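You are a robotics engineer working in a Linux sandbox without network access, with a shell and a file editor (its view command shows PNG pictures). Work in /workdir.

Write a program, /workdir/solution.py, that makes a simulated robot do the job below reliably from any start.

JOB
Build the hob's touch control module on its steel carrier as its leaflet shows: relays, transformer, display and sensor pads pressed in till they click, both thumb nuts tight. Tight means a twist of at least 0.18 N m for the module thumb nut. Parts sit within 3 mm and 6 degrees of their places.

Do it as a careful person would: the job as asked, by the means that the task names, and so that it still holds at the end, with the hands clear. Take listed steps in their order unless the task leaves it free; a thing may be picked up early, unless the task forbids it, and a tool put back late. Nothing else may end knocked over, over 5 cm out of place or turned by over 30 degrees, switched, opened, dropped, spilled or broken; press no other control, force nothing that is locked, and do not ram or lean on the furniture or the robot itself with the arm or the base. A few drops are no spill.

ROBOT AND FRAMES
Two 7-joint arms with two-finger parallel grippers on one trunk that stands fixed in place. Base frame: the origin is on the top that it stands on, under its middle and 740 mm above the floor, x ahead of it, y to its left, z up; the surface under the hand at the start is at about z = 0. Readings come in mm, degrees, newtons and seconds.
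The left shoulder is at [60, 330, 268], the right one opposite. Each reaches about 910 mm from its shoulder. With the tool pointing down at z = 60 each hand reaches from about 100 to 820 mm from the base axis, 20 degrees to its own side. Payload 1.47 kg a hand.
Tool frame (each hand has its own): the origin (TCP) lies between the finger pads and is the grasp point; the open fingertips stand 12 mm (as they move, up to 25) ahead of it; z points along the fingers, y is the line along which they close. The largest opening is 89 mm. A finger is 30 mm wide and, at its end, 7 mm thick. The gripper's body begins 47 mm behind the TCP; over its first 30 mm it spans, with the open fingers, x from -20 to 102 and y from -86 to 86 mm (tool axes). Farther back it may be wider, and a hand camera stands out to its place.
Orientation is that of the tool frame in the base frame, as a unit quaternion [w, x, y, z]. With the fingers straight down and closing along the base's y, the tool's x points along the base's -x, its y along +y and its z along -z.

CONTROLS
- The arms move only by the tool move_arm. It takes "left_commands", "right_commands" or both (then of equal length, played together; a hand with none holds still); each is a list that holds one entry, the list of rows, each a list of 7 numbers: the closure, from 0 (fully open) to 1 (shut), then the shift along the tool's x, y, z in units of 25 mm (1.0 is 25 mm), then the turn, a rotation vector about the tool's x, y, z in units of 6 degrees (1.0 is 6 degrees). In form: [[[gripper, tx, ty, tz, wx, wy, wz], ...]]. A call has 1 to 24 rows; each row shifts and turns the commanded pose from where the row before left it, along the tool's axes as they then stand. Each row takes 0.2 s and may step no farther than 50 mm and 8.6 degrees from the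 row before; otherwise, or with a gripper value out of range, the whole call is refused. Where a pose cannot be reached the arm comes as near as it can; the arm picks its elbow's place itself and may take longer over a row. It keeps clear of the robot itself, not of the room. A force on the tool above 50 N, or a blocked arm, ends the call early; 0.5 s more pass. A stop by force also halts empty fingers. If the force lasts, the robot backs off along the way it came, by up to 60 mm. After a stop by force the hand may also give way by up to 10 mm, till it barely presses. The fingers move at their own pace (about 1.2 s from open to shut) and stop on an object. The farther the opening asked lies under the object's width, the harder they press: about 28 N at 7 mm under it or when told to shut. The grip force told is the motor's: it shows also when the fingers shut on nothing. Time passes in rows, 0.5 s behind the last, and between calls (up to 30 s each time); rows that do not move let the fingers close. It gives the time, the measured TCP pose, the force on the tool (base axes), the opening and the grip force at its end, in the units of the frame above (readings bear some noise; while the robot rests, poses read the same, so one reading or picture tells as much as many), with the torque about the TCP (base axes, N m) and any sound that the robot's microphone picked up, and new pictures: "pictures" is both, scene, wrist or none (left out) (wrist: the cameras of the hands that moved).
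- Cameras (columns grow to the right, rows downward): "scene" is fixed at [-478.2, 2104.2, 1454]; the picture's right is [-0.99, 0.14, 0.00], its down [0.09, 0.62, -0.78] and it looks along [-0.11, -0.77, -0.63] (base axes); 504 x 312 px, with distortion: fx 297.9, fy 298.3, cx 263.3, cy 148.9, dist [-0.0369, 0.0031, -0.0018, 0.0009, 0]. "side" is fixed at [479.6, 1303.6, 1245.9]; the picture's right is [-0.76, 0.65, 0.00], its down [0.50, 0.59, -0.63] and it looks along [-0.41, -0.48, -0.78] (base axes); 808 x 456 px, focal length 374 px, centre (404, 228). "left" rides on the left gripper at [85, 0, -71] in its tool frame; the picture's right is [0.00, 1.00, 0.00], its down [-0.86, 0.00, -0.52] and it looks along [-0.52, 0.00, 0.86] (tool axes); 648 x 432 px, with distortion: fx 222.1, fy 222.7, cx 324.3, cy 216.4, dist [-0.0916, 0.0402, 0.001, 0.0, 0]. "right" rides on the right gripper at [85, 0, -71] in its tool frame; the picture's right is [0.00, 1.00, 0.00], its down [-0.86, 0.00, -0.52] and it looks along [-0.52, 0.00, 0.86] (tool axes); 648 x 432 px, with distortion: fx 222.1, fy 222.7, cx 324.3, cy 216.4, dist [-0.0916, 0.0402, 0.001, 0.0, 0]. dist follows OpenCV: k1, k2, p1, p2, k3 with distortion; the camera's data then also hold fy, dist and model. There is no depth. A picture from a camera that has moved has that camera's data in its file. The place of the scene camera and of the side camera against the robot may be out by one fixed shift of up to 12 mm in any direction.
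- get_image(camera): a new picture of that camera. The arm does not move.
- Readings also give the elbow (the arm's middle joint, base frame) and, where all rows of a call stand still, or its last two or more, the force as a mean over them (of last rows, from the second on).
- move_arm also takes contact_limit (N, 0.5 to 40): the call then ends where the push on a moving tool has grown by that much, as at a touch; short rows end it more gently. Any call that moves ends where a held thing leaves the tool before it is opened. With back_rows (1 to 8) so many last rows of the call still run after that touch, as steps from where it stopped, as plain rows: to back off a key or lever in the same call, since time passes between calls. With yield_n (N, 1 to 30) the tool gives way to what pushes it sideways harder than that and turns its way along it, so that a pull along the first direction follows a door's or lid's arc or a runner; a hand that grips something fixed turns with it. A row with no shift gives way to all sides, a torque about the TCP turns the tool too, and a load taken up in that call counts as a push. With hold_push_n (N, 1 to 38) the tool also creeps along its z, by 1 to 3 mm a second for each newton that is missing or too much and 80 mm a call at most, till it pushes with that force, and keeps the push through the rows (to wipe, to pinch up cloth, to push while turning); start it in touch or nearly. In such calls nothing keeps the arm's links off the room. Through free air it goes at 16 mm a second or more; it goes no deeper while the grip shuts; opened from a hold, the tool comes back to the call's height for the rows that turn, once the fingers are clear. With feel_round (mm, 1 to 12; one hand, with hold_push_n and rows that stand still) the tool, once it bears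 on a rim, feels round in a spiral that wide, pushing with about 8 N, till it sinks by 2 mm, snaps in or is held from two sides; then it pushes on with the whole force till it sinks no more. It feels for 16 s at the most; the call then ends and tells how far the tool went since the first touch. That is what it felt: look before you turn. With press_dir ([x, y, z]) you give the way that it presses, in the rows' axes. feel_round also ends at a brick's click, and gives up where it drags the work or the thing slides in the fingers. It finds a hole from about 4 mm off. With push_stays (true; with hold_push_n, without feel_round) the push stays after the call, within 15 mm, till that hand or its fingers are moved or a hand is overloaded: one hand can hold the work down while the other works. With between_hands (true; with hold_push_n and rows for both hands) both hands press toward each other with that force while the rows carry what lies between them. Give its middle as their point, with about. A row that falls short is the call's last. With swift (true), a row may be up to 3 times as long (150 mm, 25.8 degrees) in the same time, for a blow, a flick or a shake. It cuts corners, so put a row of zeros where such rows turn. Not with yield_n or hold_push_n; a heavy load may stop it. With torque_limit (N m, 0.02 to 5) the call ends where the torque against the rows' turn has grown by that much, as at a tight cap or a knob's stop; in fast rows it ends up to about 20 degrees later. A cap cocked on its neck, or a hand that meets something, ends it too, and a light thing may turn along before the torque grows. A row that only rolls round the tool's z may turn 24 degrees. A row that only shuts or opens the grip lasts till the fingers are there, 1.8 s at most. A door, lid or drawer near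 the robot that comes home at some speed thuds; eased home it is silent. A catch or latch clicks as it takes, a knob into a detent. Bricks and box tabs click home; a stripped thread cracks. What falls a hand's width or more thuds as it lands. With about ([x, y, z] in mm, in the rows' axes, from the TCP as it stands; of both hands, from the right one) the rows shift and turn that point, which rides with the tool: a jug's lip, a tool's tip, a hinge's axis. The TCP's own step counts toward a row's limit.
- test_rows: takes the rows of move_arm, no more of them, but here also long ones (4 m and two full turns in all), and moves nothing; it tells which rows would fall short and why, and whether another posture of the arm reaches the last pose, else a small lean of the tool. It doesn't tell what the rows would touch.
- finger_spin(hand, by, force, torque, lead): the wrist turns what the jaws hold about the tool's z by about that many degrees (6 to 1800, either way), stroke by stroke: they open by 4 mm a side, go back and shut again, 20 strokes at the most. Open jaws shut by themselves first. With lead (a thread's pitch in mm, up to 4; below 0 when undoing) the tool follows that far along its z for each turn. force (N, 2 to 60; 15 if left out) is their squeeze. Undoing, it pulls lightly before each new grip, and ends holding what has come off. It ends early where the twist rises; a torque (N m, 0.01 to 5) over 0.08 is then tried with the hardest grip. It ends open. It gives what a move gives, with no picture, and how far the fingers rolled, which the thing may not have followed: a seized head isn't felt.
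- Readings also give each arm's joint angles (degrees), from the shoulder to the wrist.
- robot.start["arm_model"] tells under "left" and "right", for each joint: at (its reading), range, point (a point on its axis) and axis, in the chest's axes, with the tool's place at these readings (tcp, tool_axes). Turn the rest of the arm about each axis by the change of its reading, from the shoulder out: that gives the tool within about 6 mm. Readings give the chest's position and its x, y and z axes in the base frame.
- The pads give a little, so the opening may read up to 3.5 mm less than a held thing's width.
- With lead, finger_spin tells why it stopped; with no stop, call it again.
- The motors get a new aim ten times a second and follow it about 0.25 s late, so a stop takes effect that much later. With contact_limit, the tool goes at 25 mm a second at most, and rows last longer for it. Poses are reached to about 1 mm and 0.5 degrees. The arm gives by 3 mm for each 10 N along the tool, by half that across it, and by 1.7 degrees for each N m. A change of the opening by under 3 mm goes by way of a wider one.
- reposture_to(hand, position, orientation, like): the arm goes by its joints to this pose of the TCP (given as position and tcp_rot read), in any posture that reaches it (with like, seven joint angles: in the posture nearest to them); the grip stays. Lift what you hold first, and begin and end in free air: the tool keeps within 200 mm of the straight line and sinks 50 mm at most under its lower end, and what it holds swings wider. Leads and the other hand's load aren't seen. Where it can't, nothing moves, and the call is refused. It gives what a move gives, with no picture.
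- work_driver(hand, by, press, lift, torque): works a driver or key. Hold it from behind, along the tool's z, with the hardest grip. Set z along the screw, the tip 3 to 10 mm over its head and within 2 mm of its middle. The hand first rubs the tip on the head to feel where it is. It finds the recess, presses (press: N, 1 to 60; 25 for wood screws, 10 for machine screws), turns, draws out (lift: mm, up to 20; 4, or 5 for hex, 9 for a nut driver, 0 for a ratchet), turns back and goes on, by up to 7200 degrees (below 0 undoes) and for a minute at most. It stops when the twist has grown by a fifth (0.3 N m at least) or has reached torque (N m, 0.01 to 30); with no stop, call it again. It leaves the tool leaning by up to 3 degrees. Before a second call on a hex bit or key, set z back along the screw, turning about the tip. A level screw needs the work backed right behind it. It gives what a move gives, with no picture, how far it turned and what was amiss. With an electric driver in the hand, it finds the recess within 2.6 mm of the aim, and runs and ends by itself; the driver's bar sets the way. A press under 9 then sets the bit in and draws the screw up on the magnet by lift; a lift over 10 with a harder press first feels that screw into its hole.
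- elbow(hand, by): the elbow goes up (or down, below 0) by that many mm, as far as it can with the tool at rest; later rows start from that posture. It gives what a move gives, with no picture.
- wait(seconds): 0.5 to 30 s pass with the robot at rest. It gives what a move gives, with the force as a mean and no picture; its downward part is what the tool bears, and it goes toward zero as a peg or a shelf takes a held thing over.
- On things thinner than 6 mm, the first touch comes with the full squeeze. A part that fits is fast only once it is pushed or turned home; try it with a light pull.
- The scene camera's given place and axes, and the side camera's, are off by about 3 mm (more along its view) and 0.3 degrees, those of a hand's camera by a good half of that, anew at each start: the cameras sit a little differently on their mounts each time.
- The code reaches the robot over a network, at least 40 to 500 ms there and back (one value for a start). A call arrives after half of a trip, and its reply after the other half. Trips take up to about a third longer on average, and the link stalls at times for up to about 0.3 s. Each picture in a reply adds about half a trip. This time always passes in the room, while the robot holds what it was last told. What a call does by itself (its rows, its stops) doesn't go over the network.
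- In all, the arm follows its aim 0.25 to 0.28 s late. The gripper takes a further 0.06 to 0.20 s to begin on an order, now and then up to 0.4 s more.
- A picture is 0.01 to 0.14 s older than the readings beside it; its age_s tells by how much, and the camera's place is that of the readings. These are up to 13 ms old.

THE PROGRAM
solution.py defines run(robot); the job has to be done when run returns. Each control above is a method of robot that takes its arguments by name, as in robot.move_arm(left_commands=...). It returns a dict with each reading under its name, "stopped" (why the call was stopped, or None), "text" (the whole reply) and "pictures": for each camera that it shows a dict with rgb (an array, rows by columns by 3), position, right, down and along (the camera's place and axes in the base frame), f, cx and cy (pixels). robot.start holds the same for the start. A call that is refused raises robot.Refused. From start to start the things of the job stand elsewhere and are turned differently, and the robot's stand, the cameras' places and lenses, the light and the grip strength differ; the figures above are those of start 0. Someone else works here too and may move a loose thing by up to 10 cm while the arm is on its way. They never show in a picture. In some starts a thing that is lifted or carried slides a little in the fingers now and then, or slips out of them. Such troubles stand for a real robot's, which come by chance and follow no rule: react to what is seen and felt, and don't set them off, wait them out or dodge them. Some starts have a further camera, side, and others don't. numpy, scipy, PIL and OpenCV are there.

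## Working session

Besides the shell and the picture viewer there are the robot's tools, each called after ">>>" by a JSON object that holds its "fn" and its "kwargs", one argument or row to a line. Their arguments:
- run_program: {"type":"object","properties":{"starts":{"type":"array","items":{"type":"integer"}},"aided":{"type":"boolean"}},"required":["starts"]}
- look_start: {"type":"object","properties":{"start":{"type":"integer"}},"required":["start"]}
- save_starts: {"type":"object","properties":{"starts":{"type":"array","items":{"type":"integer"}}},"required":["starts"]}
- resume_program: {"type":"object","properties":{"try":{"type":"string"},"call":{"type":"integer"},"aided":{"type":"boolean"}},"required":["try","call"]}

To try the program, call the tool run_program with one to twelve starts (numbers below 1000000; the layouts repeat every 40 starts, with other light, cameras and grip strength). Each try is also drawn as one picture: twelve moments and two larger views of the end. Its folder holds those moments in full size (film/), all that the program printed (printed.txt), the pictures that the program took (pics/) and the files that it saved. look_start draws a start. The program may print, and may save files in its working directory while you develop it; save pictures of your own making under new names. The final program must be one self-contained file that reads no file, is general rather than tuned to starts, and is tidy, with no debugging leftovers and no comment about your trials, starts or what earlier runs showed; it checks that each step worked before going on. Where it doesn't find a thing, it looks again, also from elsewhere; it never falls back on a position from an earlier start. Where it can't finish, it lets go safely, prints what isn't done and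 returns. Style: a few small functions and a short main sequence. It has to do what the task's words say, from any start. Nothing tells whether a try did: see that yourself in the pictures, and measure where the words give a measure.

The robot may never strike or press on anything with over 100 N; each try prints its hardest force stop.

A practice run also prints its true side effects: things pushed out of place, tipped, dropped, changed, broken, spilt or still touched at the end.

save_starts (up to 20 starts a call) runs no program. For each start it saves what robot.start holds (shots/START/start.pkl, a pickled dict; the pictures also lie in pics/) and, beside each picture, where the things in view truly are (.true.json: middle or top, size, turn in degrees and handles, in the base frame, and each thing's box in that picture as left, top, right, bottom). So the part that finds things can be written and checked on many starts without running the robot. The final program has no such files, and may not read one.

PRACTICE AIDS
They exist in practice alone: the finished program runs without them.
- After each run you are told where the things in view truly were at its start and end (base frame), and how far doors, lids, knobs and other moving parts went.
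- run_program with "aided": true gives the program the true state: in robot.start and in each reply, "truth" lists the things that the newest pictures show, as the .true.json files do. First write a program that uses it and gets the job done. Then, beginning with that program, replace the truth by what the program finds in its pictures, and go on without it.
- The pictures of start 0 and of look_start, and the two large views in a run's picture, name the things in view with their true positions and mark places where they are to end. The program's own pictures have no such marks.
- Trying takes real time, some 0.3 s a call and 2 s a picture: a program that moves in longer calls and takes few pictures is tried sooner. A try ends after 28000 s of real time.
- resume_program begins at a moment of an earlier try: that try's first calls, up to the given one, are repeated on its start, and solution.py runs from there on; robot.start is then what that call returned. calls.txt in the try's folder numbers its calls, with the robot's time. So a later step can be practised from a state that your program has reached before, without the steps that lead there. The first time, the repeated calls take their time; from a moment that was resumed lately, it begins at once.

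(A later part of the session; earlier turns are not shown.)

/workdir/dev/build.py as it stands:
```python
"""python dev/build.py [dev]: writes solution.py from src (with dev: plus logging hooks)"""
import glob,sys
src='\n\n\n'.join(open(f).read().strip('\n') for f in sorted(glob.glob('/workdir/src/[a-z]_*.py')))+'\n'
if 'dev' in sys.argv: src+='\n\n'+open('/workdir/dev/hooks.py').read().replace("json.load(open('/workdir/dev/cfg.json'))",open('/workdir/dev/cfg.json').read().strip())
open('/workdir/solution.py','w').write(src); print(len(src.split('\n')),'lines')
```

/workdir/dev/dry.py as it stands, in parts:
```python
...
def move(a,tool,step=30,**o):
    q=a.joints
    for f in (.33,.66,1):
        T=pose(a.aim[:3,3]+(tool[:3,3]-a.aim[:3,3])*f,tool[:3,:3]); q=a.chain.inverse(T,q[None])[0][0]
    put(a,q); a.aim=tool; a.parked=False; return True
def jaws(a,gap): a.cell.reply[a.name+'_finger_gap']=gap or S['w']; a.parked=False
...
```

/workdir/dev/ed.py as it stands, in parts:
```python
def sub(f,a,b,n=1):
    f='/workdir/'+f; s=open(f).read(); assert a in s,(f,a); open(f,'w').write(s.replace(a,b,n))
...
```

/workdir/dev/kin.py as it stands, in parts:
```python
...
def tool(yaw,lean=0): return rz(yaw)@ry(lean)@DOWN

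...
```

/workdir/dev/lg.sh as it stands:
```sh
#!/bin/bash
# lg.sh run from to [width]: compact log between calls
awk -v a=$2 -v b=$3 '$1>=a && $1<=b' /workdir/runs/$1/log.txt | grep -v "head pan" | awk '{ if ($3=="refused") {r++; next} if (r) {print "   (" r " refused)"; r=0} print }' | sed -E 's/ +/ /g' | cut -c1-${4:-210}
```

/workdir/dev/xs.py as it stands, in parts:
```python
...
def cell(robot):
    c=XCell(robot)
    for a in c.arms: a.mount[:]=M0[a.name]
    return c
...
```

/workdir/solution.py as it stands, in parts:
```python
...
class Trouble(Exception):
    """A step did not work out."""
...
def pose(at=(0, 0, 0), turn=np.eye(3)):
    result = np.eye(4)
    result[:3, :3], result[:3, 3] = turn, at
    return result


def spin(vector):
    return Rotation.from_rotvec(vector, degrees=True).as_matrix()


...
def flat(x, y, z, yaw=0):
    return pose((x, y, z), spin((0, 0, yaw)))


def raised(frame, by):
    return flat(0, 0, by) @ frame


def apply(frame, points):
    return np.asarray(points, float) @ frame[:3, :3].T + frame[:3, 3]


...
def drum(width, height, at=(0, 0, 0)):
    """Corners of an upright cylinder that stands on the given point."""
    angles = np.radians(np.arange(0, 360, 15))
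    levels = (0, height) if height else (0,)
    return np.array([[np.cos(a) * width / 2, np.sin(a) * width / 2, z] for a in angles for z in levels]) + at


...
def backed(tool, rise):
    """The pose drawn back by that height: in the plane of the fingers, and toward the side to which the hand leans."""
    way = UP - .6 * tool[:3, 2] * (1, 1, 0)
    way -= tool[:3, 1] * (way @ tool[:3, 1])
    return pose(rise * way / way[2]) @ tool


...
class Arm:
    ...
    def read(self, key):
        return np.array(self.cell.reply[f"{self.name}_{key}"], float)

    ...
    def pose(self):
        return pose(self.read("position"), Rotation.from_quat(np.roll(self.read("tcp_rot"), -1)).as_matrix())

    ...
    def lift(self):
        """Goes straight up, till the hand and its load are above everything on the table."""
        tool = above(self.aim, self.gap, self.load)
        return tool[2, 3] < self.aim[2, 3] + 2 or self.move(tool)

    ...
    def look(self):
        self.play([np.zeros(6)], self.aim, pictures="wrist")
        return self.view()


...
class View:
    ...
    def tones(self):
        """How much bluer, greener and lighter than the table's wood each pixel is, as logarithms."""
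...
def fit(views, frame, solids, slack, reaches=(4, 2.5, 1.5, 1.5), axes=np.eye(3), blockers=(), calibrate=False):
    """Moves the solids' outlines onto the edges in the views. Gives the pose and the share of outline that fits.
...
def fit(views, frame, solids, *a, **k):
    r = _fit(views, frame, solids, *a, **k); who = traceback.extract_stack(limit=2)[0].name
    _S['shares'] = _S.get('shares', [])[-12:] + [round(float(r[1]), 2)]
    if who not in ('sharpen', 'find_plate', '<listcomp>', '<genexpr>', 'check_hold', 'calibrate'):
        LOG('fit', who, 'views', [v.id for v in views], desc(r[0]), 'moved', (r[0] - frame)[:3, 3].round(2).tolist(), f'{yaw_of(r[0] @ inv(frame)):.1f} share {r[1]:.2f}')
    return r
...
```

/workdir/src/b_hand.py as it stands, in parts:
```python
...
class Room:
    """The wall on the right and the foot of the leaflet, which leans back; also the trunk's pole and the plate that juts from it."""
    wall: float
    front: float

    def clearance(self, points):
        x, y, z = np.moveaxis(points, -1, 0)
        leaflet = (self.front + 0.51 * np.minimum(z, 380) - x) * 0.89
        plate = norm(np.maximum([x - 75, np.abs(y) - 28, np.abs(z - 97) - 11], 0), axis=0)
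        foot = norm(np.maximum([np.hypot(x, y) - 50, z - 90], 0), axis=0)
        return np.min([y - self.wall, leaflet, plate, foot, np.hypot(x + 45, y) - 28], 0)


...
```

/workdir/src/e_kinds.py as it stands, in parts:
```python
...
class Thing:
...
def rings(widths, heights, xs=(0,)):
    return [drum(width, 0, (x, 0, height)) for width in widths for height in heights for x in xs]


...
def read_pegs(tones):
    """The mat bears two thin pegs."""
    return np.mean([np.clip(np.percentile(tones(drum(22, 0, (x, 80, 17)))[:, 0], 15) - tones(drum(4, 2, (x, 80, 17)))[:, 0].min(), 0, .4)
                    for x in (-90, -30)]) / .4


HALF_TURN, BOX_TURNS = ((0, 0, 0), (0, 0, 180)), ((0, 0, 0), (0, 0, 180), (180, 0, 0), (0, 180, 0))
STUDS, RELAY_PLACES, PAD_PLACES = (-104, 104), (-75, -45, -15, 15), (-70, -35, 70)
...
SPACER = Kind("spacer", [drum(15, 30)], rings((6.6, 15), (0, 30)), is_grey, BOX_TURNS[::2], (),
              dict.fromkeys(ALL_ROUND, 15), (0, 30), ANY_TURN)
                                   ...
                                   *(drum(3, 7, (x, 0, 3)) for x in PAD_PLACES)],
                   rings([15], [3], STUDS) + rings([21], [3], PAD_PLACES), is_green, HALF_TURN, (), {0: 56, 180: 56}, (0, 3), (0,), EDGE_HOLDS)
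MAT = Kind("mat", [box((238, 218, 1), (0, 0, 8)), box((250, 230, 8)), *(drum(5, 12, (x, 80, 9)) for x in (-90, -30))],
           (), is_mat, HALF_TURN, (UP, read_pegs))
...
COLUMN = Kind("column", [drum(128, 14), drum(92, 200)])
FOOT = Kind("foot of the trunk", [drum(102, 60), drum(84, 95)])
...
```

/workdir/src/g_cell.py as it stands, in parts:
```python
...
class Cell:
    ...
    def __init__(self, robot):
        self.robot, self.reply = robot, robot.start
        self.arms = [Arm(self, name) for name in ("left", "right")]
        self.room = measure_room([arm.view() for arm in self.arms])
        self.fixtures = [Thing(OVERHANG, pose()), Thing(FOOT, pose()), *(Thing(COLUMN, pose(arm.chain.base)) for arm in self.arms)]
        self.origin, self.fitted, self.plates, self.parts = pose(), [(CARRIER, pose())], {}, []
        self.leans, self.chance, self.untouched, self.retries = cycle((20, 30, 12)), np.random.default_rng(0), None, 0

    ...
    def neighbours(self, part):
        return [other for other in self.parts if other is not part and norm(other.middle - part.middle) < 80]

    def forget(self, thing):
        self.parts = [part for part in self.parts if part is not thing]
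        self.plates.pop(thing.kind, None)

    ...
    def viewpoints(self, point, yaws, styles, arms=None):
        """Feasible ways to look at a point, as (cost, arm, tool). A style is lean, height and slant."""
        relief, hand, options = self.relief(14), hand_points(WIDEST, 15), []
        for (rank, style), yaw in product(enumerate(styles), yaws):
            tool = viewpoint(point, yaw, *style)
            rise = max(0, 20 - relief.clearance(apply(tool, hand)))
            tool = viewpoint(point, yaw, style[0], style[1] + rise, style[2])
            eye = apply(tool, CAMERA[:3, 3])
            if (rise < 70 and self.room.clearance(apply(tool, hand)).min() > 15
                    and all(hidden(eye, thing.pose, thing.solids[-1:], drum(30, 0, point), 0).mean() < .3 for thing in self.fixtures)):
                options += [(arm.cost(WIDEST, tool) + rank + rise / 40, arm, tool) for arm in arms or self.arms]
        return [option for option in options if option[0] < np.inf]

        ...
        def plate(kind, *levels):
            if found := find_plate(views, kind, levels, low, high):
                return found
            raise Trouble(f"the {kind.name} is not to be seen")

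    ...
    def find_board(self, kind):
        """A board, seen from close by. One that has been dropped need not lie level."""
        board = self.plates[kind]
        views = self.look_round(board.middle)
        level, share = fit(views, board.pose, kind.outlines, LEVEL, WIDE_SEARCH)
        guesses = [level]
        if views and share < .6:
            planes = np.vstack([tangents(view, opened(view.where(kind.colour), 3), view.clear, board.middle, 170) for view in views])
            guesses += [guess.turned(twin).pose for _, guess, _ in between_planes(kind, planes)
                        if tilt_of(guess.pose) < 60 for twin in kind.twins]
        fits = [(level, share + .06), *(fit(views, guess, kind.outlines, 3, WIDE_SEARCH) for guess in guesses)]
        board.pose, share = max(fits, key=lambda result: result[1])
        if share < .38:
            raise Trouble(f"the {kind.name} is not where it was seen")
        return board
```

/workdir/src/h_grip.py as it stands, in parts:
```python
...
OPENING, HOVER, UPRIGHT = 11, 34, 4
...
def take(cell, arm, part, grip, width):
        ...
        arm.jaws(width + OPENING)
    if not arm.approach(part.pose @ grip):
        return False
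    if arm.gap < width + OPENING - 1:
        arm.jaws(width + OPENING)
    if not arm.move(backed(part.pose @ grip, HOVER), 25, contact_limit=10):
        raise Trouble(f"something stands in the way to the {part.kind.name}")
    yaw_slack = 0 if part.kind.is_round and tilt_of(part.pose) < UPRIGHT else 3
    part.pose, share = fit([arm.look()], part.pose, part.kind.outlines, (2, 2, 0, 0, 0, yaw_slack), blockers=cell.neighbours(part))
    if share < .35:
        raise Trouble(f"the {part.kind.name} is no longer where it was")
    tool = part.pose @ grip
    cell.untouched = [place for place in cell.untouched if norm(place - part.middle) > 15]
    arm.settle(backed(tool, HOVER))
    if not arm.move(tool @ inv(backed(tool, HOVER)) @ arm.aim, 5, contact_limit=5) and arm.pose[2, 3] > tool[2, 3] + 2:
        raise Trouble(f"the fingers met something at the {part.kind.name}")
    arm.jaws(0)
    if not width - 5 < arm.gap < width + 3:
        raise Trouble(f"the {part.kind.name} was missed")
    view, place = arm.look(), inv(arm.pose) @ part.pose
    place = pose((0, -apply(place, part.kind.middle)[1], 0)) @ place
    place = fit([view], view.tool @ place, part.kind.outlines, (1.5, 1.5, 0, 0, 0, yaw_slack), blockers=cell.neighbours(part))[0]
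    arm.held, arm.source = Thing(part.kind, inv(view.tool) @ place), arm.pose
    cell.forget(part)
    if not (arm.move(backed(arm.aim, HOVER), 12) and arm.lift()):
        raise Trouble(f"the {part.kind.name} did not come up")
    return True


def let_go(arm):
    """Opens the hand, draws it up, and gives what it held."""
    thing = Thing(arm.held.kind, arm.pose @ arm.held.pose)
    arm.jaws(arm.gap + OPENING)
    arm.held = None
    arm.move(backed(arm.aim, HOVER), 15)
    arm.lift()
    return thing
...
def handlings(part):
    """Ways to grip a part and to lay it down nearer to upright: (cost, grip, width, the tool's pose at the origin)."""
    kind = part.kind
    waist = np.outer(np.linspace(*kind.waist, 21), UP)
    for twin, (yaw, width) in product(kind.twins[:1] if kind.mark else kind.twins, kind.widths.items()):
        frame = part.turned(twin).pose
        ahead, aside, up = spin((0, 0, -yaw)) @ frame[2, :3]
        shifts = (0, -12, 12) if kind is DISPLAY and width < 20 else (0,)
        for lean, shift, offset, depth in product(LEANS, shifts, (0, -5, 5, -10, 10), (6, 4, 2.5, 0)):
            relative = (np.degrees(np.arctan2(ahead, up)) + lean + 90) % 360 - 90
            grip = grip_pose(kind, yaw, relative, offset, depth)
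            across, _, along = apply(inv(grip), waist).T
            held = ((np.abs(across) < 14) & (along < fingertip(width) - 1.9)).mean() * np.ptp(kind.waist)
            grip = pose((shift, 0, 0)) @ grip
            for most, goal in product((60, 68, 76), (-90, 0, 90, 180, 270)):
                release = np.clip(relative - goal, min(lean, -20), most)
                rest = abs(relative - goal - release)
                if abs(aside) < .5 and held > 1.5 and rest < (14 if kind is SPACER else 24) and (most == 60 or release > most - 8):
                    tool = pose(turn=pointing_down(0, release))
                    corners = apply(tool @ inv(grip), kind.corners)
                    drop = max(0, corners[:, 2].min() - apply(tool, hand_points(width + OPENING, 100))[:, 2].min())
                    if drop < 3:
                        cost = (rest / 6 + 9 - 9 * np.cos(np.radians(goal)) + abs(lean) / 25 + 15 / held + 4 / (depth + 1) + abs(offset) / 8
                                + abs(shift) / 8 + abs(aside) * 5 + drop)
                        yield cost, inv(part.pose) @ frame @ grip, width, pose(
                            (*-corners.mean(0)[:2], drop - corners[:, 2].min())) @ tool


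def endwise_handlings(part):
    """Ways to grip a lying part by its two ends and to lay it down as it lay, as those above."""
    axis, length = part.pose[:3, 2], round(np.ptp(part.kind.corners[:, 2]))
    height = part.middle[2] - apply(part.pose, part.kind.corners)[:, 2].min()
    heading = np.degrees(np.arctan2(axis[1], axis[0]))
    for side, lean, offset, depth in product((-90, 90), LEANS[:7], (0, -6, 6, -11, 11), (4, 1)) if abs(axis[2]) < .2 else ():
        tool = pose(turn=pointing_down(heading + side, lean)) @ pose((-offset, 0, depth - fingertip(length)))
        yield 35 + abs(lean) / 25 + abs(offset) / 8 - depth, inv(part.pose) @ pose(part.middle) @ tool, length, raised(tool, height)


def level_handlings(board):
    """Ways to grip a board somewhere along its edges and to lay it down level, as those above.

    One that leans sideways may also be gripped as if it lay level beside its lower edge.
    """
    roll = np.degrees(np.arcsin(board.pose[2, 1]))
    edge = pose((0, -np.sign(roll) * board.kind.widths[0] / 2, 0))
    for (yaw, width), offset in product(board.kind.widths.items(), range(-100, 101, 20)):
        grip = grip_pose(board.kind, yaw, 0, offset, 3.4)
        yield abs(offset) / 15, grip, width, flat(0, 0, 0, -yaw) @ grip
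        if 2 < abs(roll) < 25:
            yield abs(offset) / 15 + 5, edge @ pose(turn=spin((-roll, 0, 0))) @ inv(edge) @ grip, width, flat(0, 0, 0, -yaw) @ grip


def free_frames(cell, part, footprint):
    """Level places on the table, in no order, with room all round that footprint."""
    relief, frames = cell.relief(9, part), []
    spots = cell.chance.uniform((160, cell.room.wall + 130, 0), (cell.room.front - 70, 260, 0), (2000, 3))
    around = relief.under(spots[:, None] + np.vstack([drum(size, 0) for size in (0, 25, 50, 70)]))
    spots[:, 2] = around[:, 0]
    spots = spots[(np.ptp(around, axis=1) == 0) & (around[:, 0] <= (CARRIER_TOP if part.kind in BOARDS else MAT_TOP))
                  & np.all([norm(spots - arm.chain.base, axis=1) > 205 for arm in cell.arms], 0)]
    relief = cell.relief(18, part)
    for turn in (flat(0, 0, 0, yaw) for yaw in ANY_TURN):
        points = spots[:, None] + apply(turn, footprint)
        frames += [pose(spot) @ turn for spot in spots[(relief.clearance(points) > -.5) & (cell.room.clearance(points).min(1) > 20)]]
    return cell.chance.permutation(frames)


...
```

View /workdir/pics/a.png

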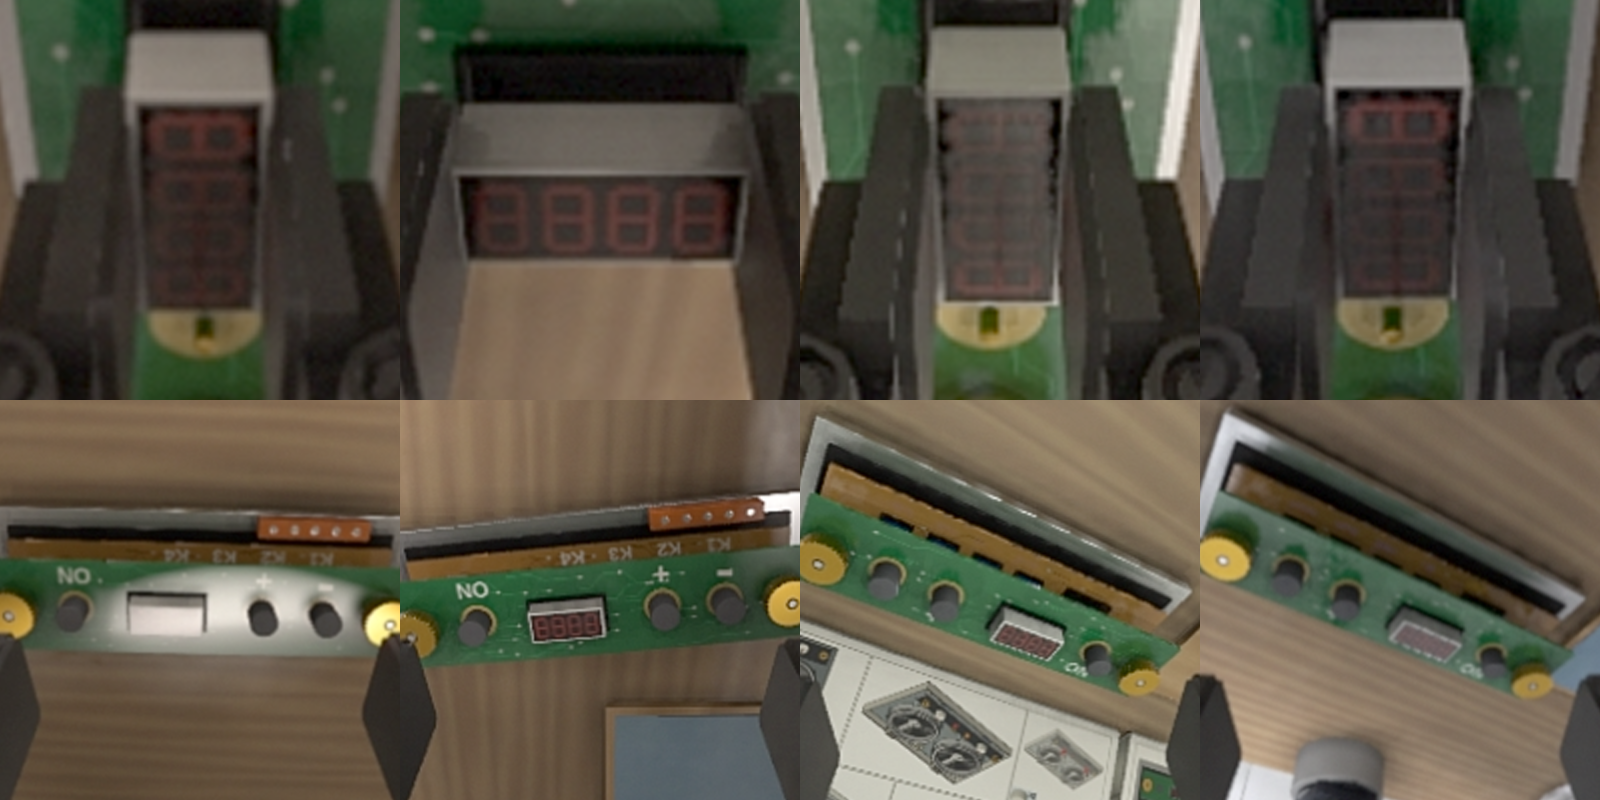

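```bash
cd /workdir; dev/lg.sh 053_start116 1150 1230 170 | grep -v "^ *[0-9]* [0-9.]* \. " | head -40; python dev/build.py; python - <<'EOF'
import ast,re
src=open('/workdir/solution.py').read(); t=ast.parse(src)
names=[n.name for n in ast.walk(t) if isinstance(n,(ast.FunctionDef,ast.ClassDef))]
for n in t.body:
    if isinstance(n,ast.Assign): names+=[x.id for x in ast.walk(n.targets[0]) if isinstance(x,ast.Name)]
    if isinstance(n,(ast.Import,ast.ImportFrom)): names+=[a.asname or a.name for a in n.names]
print('unused:',[n for n in names if len(re.findall(r'\b'+n+r'\b',src))<2])
print('longest line',max(map(len,src.split('\n'))), 'over 130:',sum(len(l)>130 for l in src.split('\n')))
print('longest functions',sorted(((n.end_lineno-n.lineno+1,n.name) for n in ast.walk(t) if isinstance(n,ast.FunctionDef)),reverse=True)[:6])
print([l for l in src.split('\n') if re.search(r'\bopen\(|pickle|truth|/workdir|print\(|#(?! ---)',l)])
EOF
awk 'length>130 {print FILENAME": "FNR": "length}' src/*.py
```

```text
1160 2174.4 < find_plate touch board [282.7 124.8 62. ] tilt 0 yaw 3.7 | no truth cpu 1.0
1160 2174.4 < find_plate mat [ 334.6 -160.9 10.5] tilt 0 yaw -90.0 | no truth cpu 0.8
1160 2174.4 < survey Room(wall=np.float64(-477.0), front=np.float64(531.0)) [282.7 124.8 0. 0. 3.7] [[0.28, -0.02, 6.6, 0.16, -0.02, -0.03], [-0.33, 0.68, -3.01, 0.22, -0
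1160 2174.4 > install thumb nut [104. 0. 60. 0. 0.]
1160 2174.4 > examine [ 69.3 -254.5 6.7]
1178 2211.7 < sharpen (thumb nut [ 69.3 -253.5 7.2] tilt 0 yaw 60.2 | no truth, 0.79, 0.44) cpu 0.3
1178 2211.7 marks [None] views [1167, 1171, 1177]
1178 2211.7 < examine thumb nut [ 69.3 -253.5 7.2] tilt 0 yaw 60.2 | no truth cpu 1.3
1178 2211.7 < take_for_seat None cpu 0.0
1178 2211.7 > stand_in_the_open thumb nut [ 69.3 -253.5 7.2] tilt 0 yaw 60.2 | no truth
1178 2211.7 > take left thumb nut [ 69.3 -253.5 7.2] tilt 0 yaw 60.2 | no truth [ 10.8 6.2 29. 160. 30. ] 26
1181 2217.0 test_rows left hand would fall short: row 4 (row 4: the arm would meet the robot's body; short by 5.0 mm and 0.0 degrees; no clear posture reaches the last po
1181 2217.0 < take False cpu 0.0
1181 2217.0 > take left thumb nut [ 69.3 -253.5 7.2] tilt 0 yaw 60.2 | no truth [ 14.5 0. 29.4 120. -180. ] 26
1185 2224.1 test_rows left hand would fall short: row 3, 4 (row 3: the arm would meet the robot's body; short by 7.0 mm and 0.0 degrees; no clear posture reaches the last
1185 2224.1 < take False cpu 0.2
1185 2224.1 > take left thumb nut [ 69.3 -253.5 7.2] tilt 0 yaw 60.2 | no truth [ 10.1 5.8 31.3 128. -150. ] 26
1191 2236.5 test_rows left hand would fall short: row 4 (row 4: the arm would meet the robot's body; short by 20.0 mm and 0.0 degrees; no clear posture reaches the last p
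1191 2236.5 < take False cpu 1.2
1191 2236.5 > take left thumb nut [ 69.3 -253.5 7.2] tilt 0 yaw 60.2 | no truth [ 7.7 4.4 30.9 145. 30. ] 26
1192 2238.1 < take False cpu 6.9
1192 2238.1 > take left thumb nut [ 69.3 -253.5 7.2] tilt 0 yaw 60.2 | no truth [ 10.8 6.2 29. 135. -150. ] 26
1195 2247.5 test_rows left hand would fall short: row 4 (row 4: the arm would meet the robot's body; short by 18.0 mm and 0.0 degrees; another posture of the arm reaches 
1195 2247.5 < take False cpu 0.0
1195 2247.5 > take left thumb nut [ 69.3 -253.5 7.2] tilt 0 yaw 60.2 | no truth [ 15.6 9. 29.6 160. 30. ] 26
1201 2259.7 fit take views [1201] [ 69.2 -253.7 0.2 0. 60.2] moved [-0.06, -0.27, 0.0] -0.0 share 0.81
1208 2268.8 fit take views [1208] [ 68.4 -254. 0.2 0.1 60.2] moved [-0.2, -0.34, 0.0] -0.0 share 0.83
1210 2271.8 < take True cpu 0.1
1210 2271.8 > set_down left ([360.6 244.9 29.6 160. -30. ], [278.3 244.7 29.6 160. -0. ], [350.5 -81.3 38.6 160. -15. ], [ 443.7 -2.1 29.6 160. -120. ])
1224 2293.8 let_go thumb nut [344.9 254.3 7. ] tilt 0 yaw -59.9 | no truth
1224 2293.8 < set_down thumb nut [344.9 254.3 7. ] tilt 0 yaw -59.9 | no truth cpu 0.1
1224 2293.8 < stand_in_the_open thumb nut [344.9 254.3 7. ] tilt 0 yaw -59.9 | no truth cpu 12.7
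1224 2293.8 > examine [344.9 254.3 7. ]
1640 lines
unused: []
longest line 143 over 130: 13
longest functions [(37, 'fit'), (30, 'take'), (26, 'handlings'), (25, 'between_planes'), (23, 'survey'), (23, 'push_home')]
['            print(f"Trying again: {trouble}.")', '        print("The module does not show where it was built.")', '        print(f"Giving up: {reason}. Not fitted:", ", ".join(kind.name for kind, _, _ in STEPS[len(cell.fitted) - 1:]))']
src/b_hand.py: 53: 133
src/e_kinds.py: 95: 137
src/e_kinds.py: 124: 143
src/g_cell.py: 22: 131
src/g_cell.py: 86: 135
src/g_cell.py: 136: 137
src/g_cell.py: 202: 133
src/h_grip.py: 70: 131
src/h_grip.py: 132: 131
src/h_grip.py: 137: 140
src/h_grip.py: 150: 132
src/h_grip.py: 164: 131
src/h_grip.py: 178: 133
```

```bash
cd /workdir/dev; export OMP_NUM_THREADS=1 OPENBLAS_NUM_THREADS=1; cp ../solution.py /tmp/before.py; cat > /tmp/e4.py <<'EOF'
from ed import *
sub('src/b_hand.py','"""The wall on the right and the foot of the leaflet, which leans back; also the trunk\'s pole and the plate that juts from it."""',
 '"""The wall on the right and the foot of the leaflet, which leans back; also the trunk\'s pole, foot and plate."""')
sub('src/e_kinds.py','''    return np.mean([np.clip(np.percentile(tones(drum(22, 0, (x, 80, 17)))[:, 0], 15) - tones(drum(4, 2, (x, 80, 17)))[:, 0].min(), 0, .4)
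                    for x in (-90, -30)]) / .4
''','''    return np.mean([np.clip(np.percentile(tones(drum(22, 0, (x, 80, 17)))[:, 0], 15)
                            - tones(drum(4, 2, (x, 80, 17)))[:, 0].min(), 0, .4) for x in (-90, -30)]) / .4
''')
sub('src/e_kinds.py','rings([21], [3], PAD_PLACES), is_green, HALF_TURN','rings([21], [3], PAD_PLACES),\n                   is_green, HALF_TURN')
sub('src/g_cell.py','Thing(FOOT, pose()), *(Thing(COLUMN','Thing(FOOT, pose()),\n                         *(Thing(COLUMN')
sub('src/g_cell.py','.mean() < .3 for thing in self.fixtures)):','.mean() < .3\n                            for thing in self.fixtures)):')
sub('src/g_cell.py','board.middle, 170) for view in views])','board.middle, 170)\n                                for view in views])')
sub('src/h_grip.py','(2, 2, 0, 0, 0, yaw_slack), blockers=cell.neighbours(part))','(2, 2, 0, 0, 0, yaw_slack),\n                           blockers=cell.neighbours(part))')
sub('src/h_grip.py','''if abs(aside) < .5 and held > 1.5 and rest < (14 if kind is SPACER else 24) and (most == 60 or release > most - 8):''',
'''if (abs(aside) < .5 and held > 1.5 and rest < (14 if kind is SPACER else 24)
                        and (most == 60 or release > most - 8)):''')
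sub('src/h_grip.py',''' + 15 / held + 4 / (depth + 1) + abs(offset) / 8
                                + abs(shift) / 8''',''' + 15 / held
                                + 4 / (depth + 1) + abs(offset) / 8 + abs(shift) / 8''')
sub('src/h_grip.py','''yield 35 + abs(lean) / 25 + abs(offset) / 8 - depth, inv(part.pose) @ pose(part.middle) @ tool, length, raised(tool, height)''',
'''yield (35 + abs(lean) / 25 + abs(offset) / 8 - depth,
               inv(part.pose) @ pose(part.middle) @ tool, length, raised(tool, height))''')
sub('src/h_grip.py','''yield abs(offset) / 15 + 5, edge @ pose(turn=spin((-roll, 0, 0))) @ inv(edge) @ grip, width, flat(0, 0, 0, -yaw) @ grip''',
'''yield (abs(offset) / 15 + 5,
                   edge @ pose(turn=spin((-roll, 0, 0))) @ inv(edge) @ grip, width, flat(0, 0, 0, -yaw) @ grip)''')
sub('src/h_grip.py','frames += [pose(spot) @ turn for spot in','frames += [pose(spot) @ turn\n                   for spot in')
EOF
PYTHONPATH=.:$PYTHONPATH python /tmp/e4.py; python build.py; python - <<'EOF'
import ast,difflib
a,b=(ast.unparse(ast.parse(open(f).read())).split('\n') for f in ('/tmp/before.py','/workdir/solution.py'))
print('\n'.join(l for l in difflib.unified_diff(a,b,n=0)))
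EOF
cat > /tmp/e5.py <<'EOF'
from ed import *
sub('src/h_grip.py','''        raise Trouble(f"the fingers met something at the {part.kind.name}")
    arm.jaws(0)
    if not width - 5 < arm.gap < width + 3:
        raise Trouble(f"the {part.kind.name} was missed")
    view, place = arm.look(), inv(arm.pose) @ part.pose
    place = pose((0, -apply(place, part.kind.middle)[1], 0)) @ place
    place = fit([view], view.tool @ place, part.kind.outlines, (1.5, 1.5, 0, 0, 0, yaw_slack), blockers=cell.neighbours(part))[0]
    arm.held, arm.source = Thing(part.kind, inv(view.tool) @ place), arm.pose
    cell.forget(part)
    if not (arm.move(backed(arm.aim, HOVER), 12) and arm.lift()):
        raise Trouble(f"the {part.kind.name} did not come up")
    return True
''','''        raise Trouble(f"the fingers met something at the {part.kind.name}")
    if arm.pose[2, 3] > tool[2, 3] + 5:
        arm.lift()
        return False
    grasp(cell, arm, part, width, yaw_slack)
    return True


def grasp(cell, arm, part, width, yaw_slack):
    """Shuts the hand on the part, sees how that lies between the fingers, and lifts it."""
    arm.jaws(0)
    if not width - 5 < arm.gap < width + 3:
        raise Trouble(f"the {part.kind.name} was missed")
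    view, place = arm.look(), inv(arm.pose) @ part.pose
    place = view.tool @ pose((0, -apply(place, part.kind.middle)[1], 0)) @ place
    place = fit([view], place, part.kind.outlines, (1.5, 1.5, 0, 0, 0, yaw_slack), blockers=cell.neighbours(part))[0]
    arm.held, arm.source = Thing(part.kind, inv(view.tool) @ place), arm.pose
    cell.forget(part)
    if not (arm.move(backed(arm.aim, HOVER), 12) and arm.lift()):
        raise Trouble(f"the {part.kind.name} did not come up")
''')
EOF
PYTHONPATH=.:$PYTHONPATH python /tmp/e5.py; python dry.py 13 | cut -c1-300; python build.py; cd ..; python -c "import solution; print(solution.run)"; tail -32 solution.py; cp -r src backup/src_ctx10c; cp solution.py backup/solution_clean_c.py
```

```text
1649 lines
--- 

+++ 

@@ -111 +111 @@

-    """The wall on the right and the foot of the leaflet, which leans back; also the trunk's pole and the plate that juts from it."""
+    """The wall on the right and the foot of the leaflet, which leans back; also the trunk's pole, foot and plate."""
13 27s 213 {'carry': 17, 'legs': 79, 'takeTrue': 17, 'down': 2} ('[[241.0, 107.0, 200.0], [502.0, -269.0, 737.0]]', 1)
1657 lines
<function run at 0x7fe7ce88f7e0>
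        if arm.held:
            set_down(cell, arm, [arm.source])


def install_with_care(cell, kind, seat):
    for cell.retries in range(6):
        try:
            clear_hands(cell)
            if cell.retries or RACK not in cell.plates:
                cell.survey()
            return install(cell, kind, seat)
        except (Trouble, cell.robot.Refused) as trouble:
            print(f"Trying again: {trouble}.")
    raise Lost(f"the {kind.name} could not be fitted")


def withdraw(cell):
    """Leaves the hands empty and well above the table, with a last look at the module."""
    clear_hands(cell)
    if len(cell.fitted) > 1 and not cell.align(cell.look_round(cell.module[0].middle, [(-10, 200, 40), (10, 200, 25)])):
        print("The module does not show where it was built.")


def run(robot):
    cell = Cell(robot)
    try:
        for kind, x, z in STEPS:
            install_with_care(cell, kind, flat(x, 0, z))
    except Lost as reason:
        print(f"Giving up: {reason}. Not fitted:", ", ".join(kind.name for kind, _, _ in STEPS[len(cell.fitted) - 1:]))
    with suppress(Trouble, robot.Refused):
        withdraw(cell)
```

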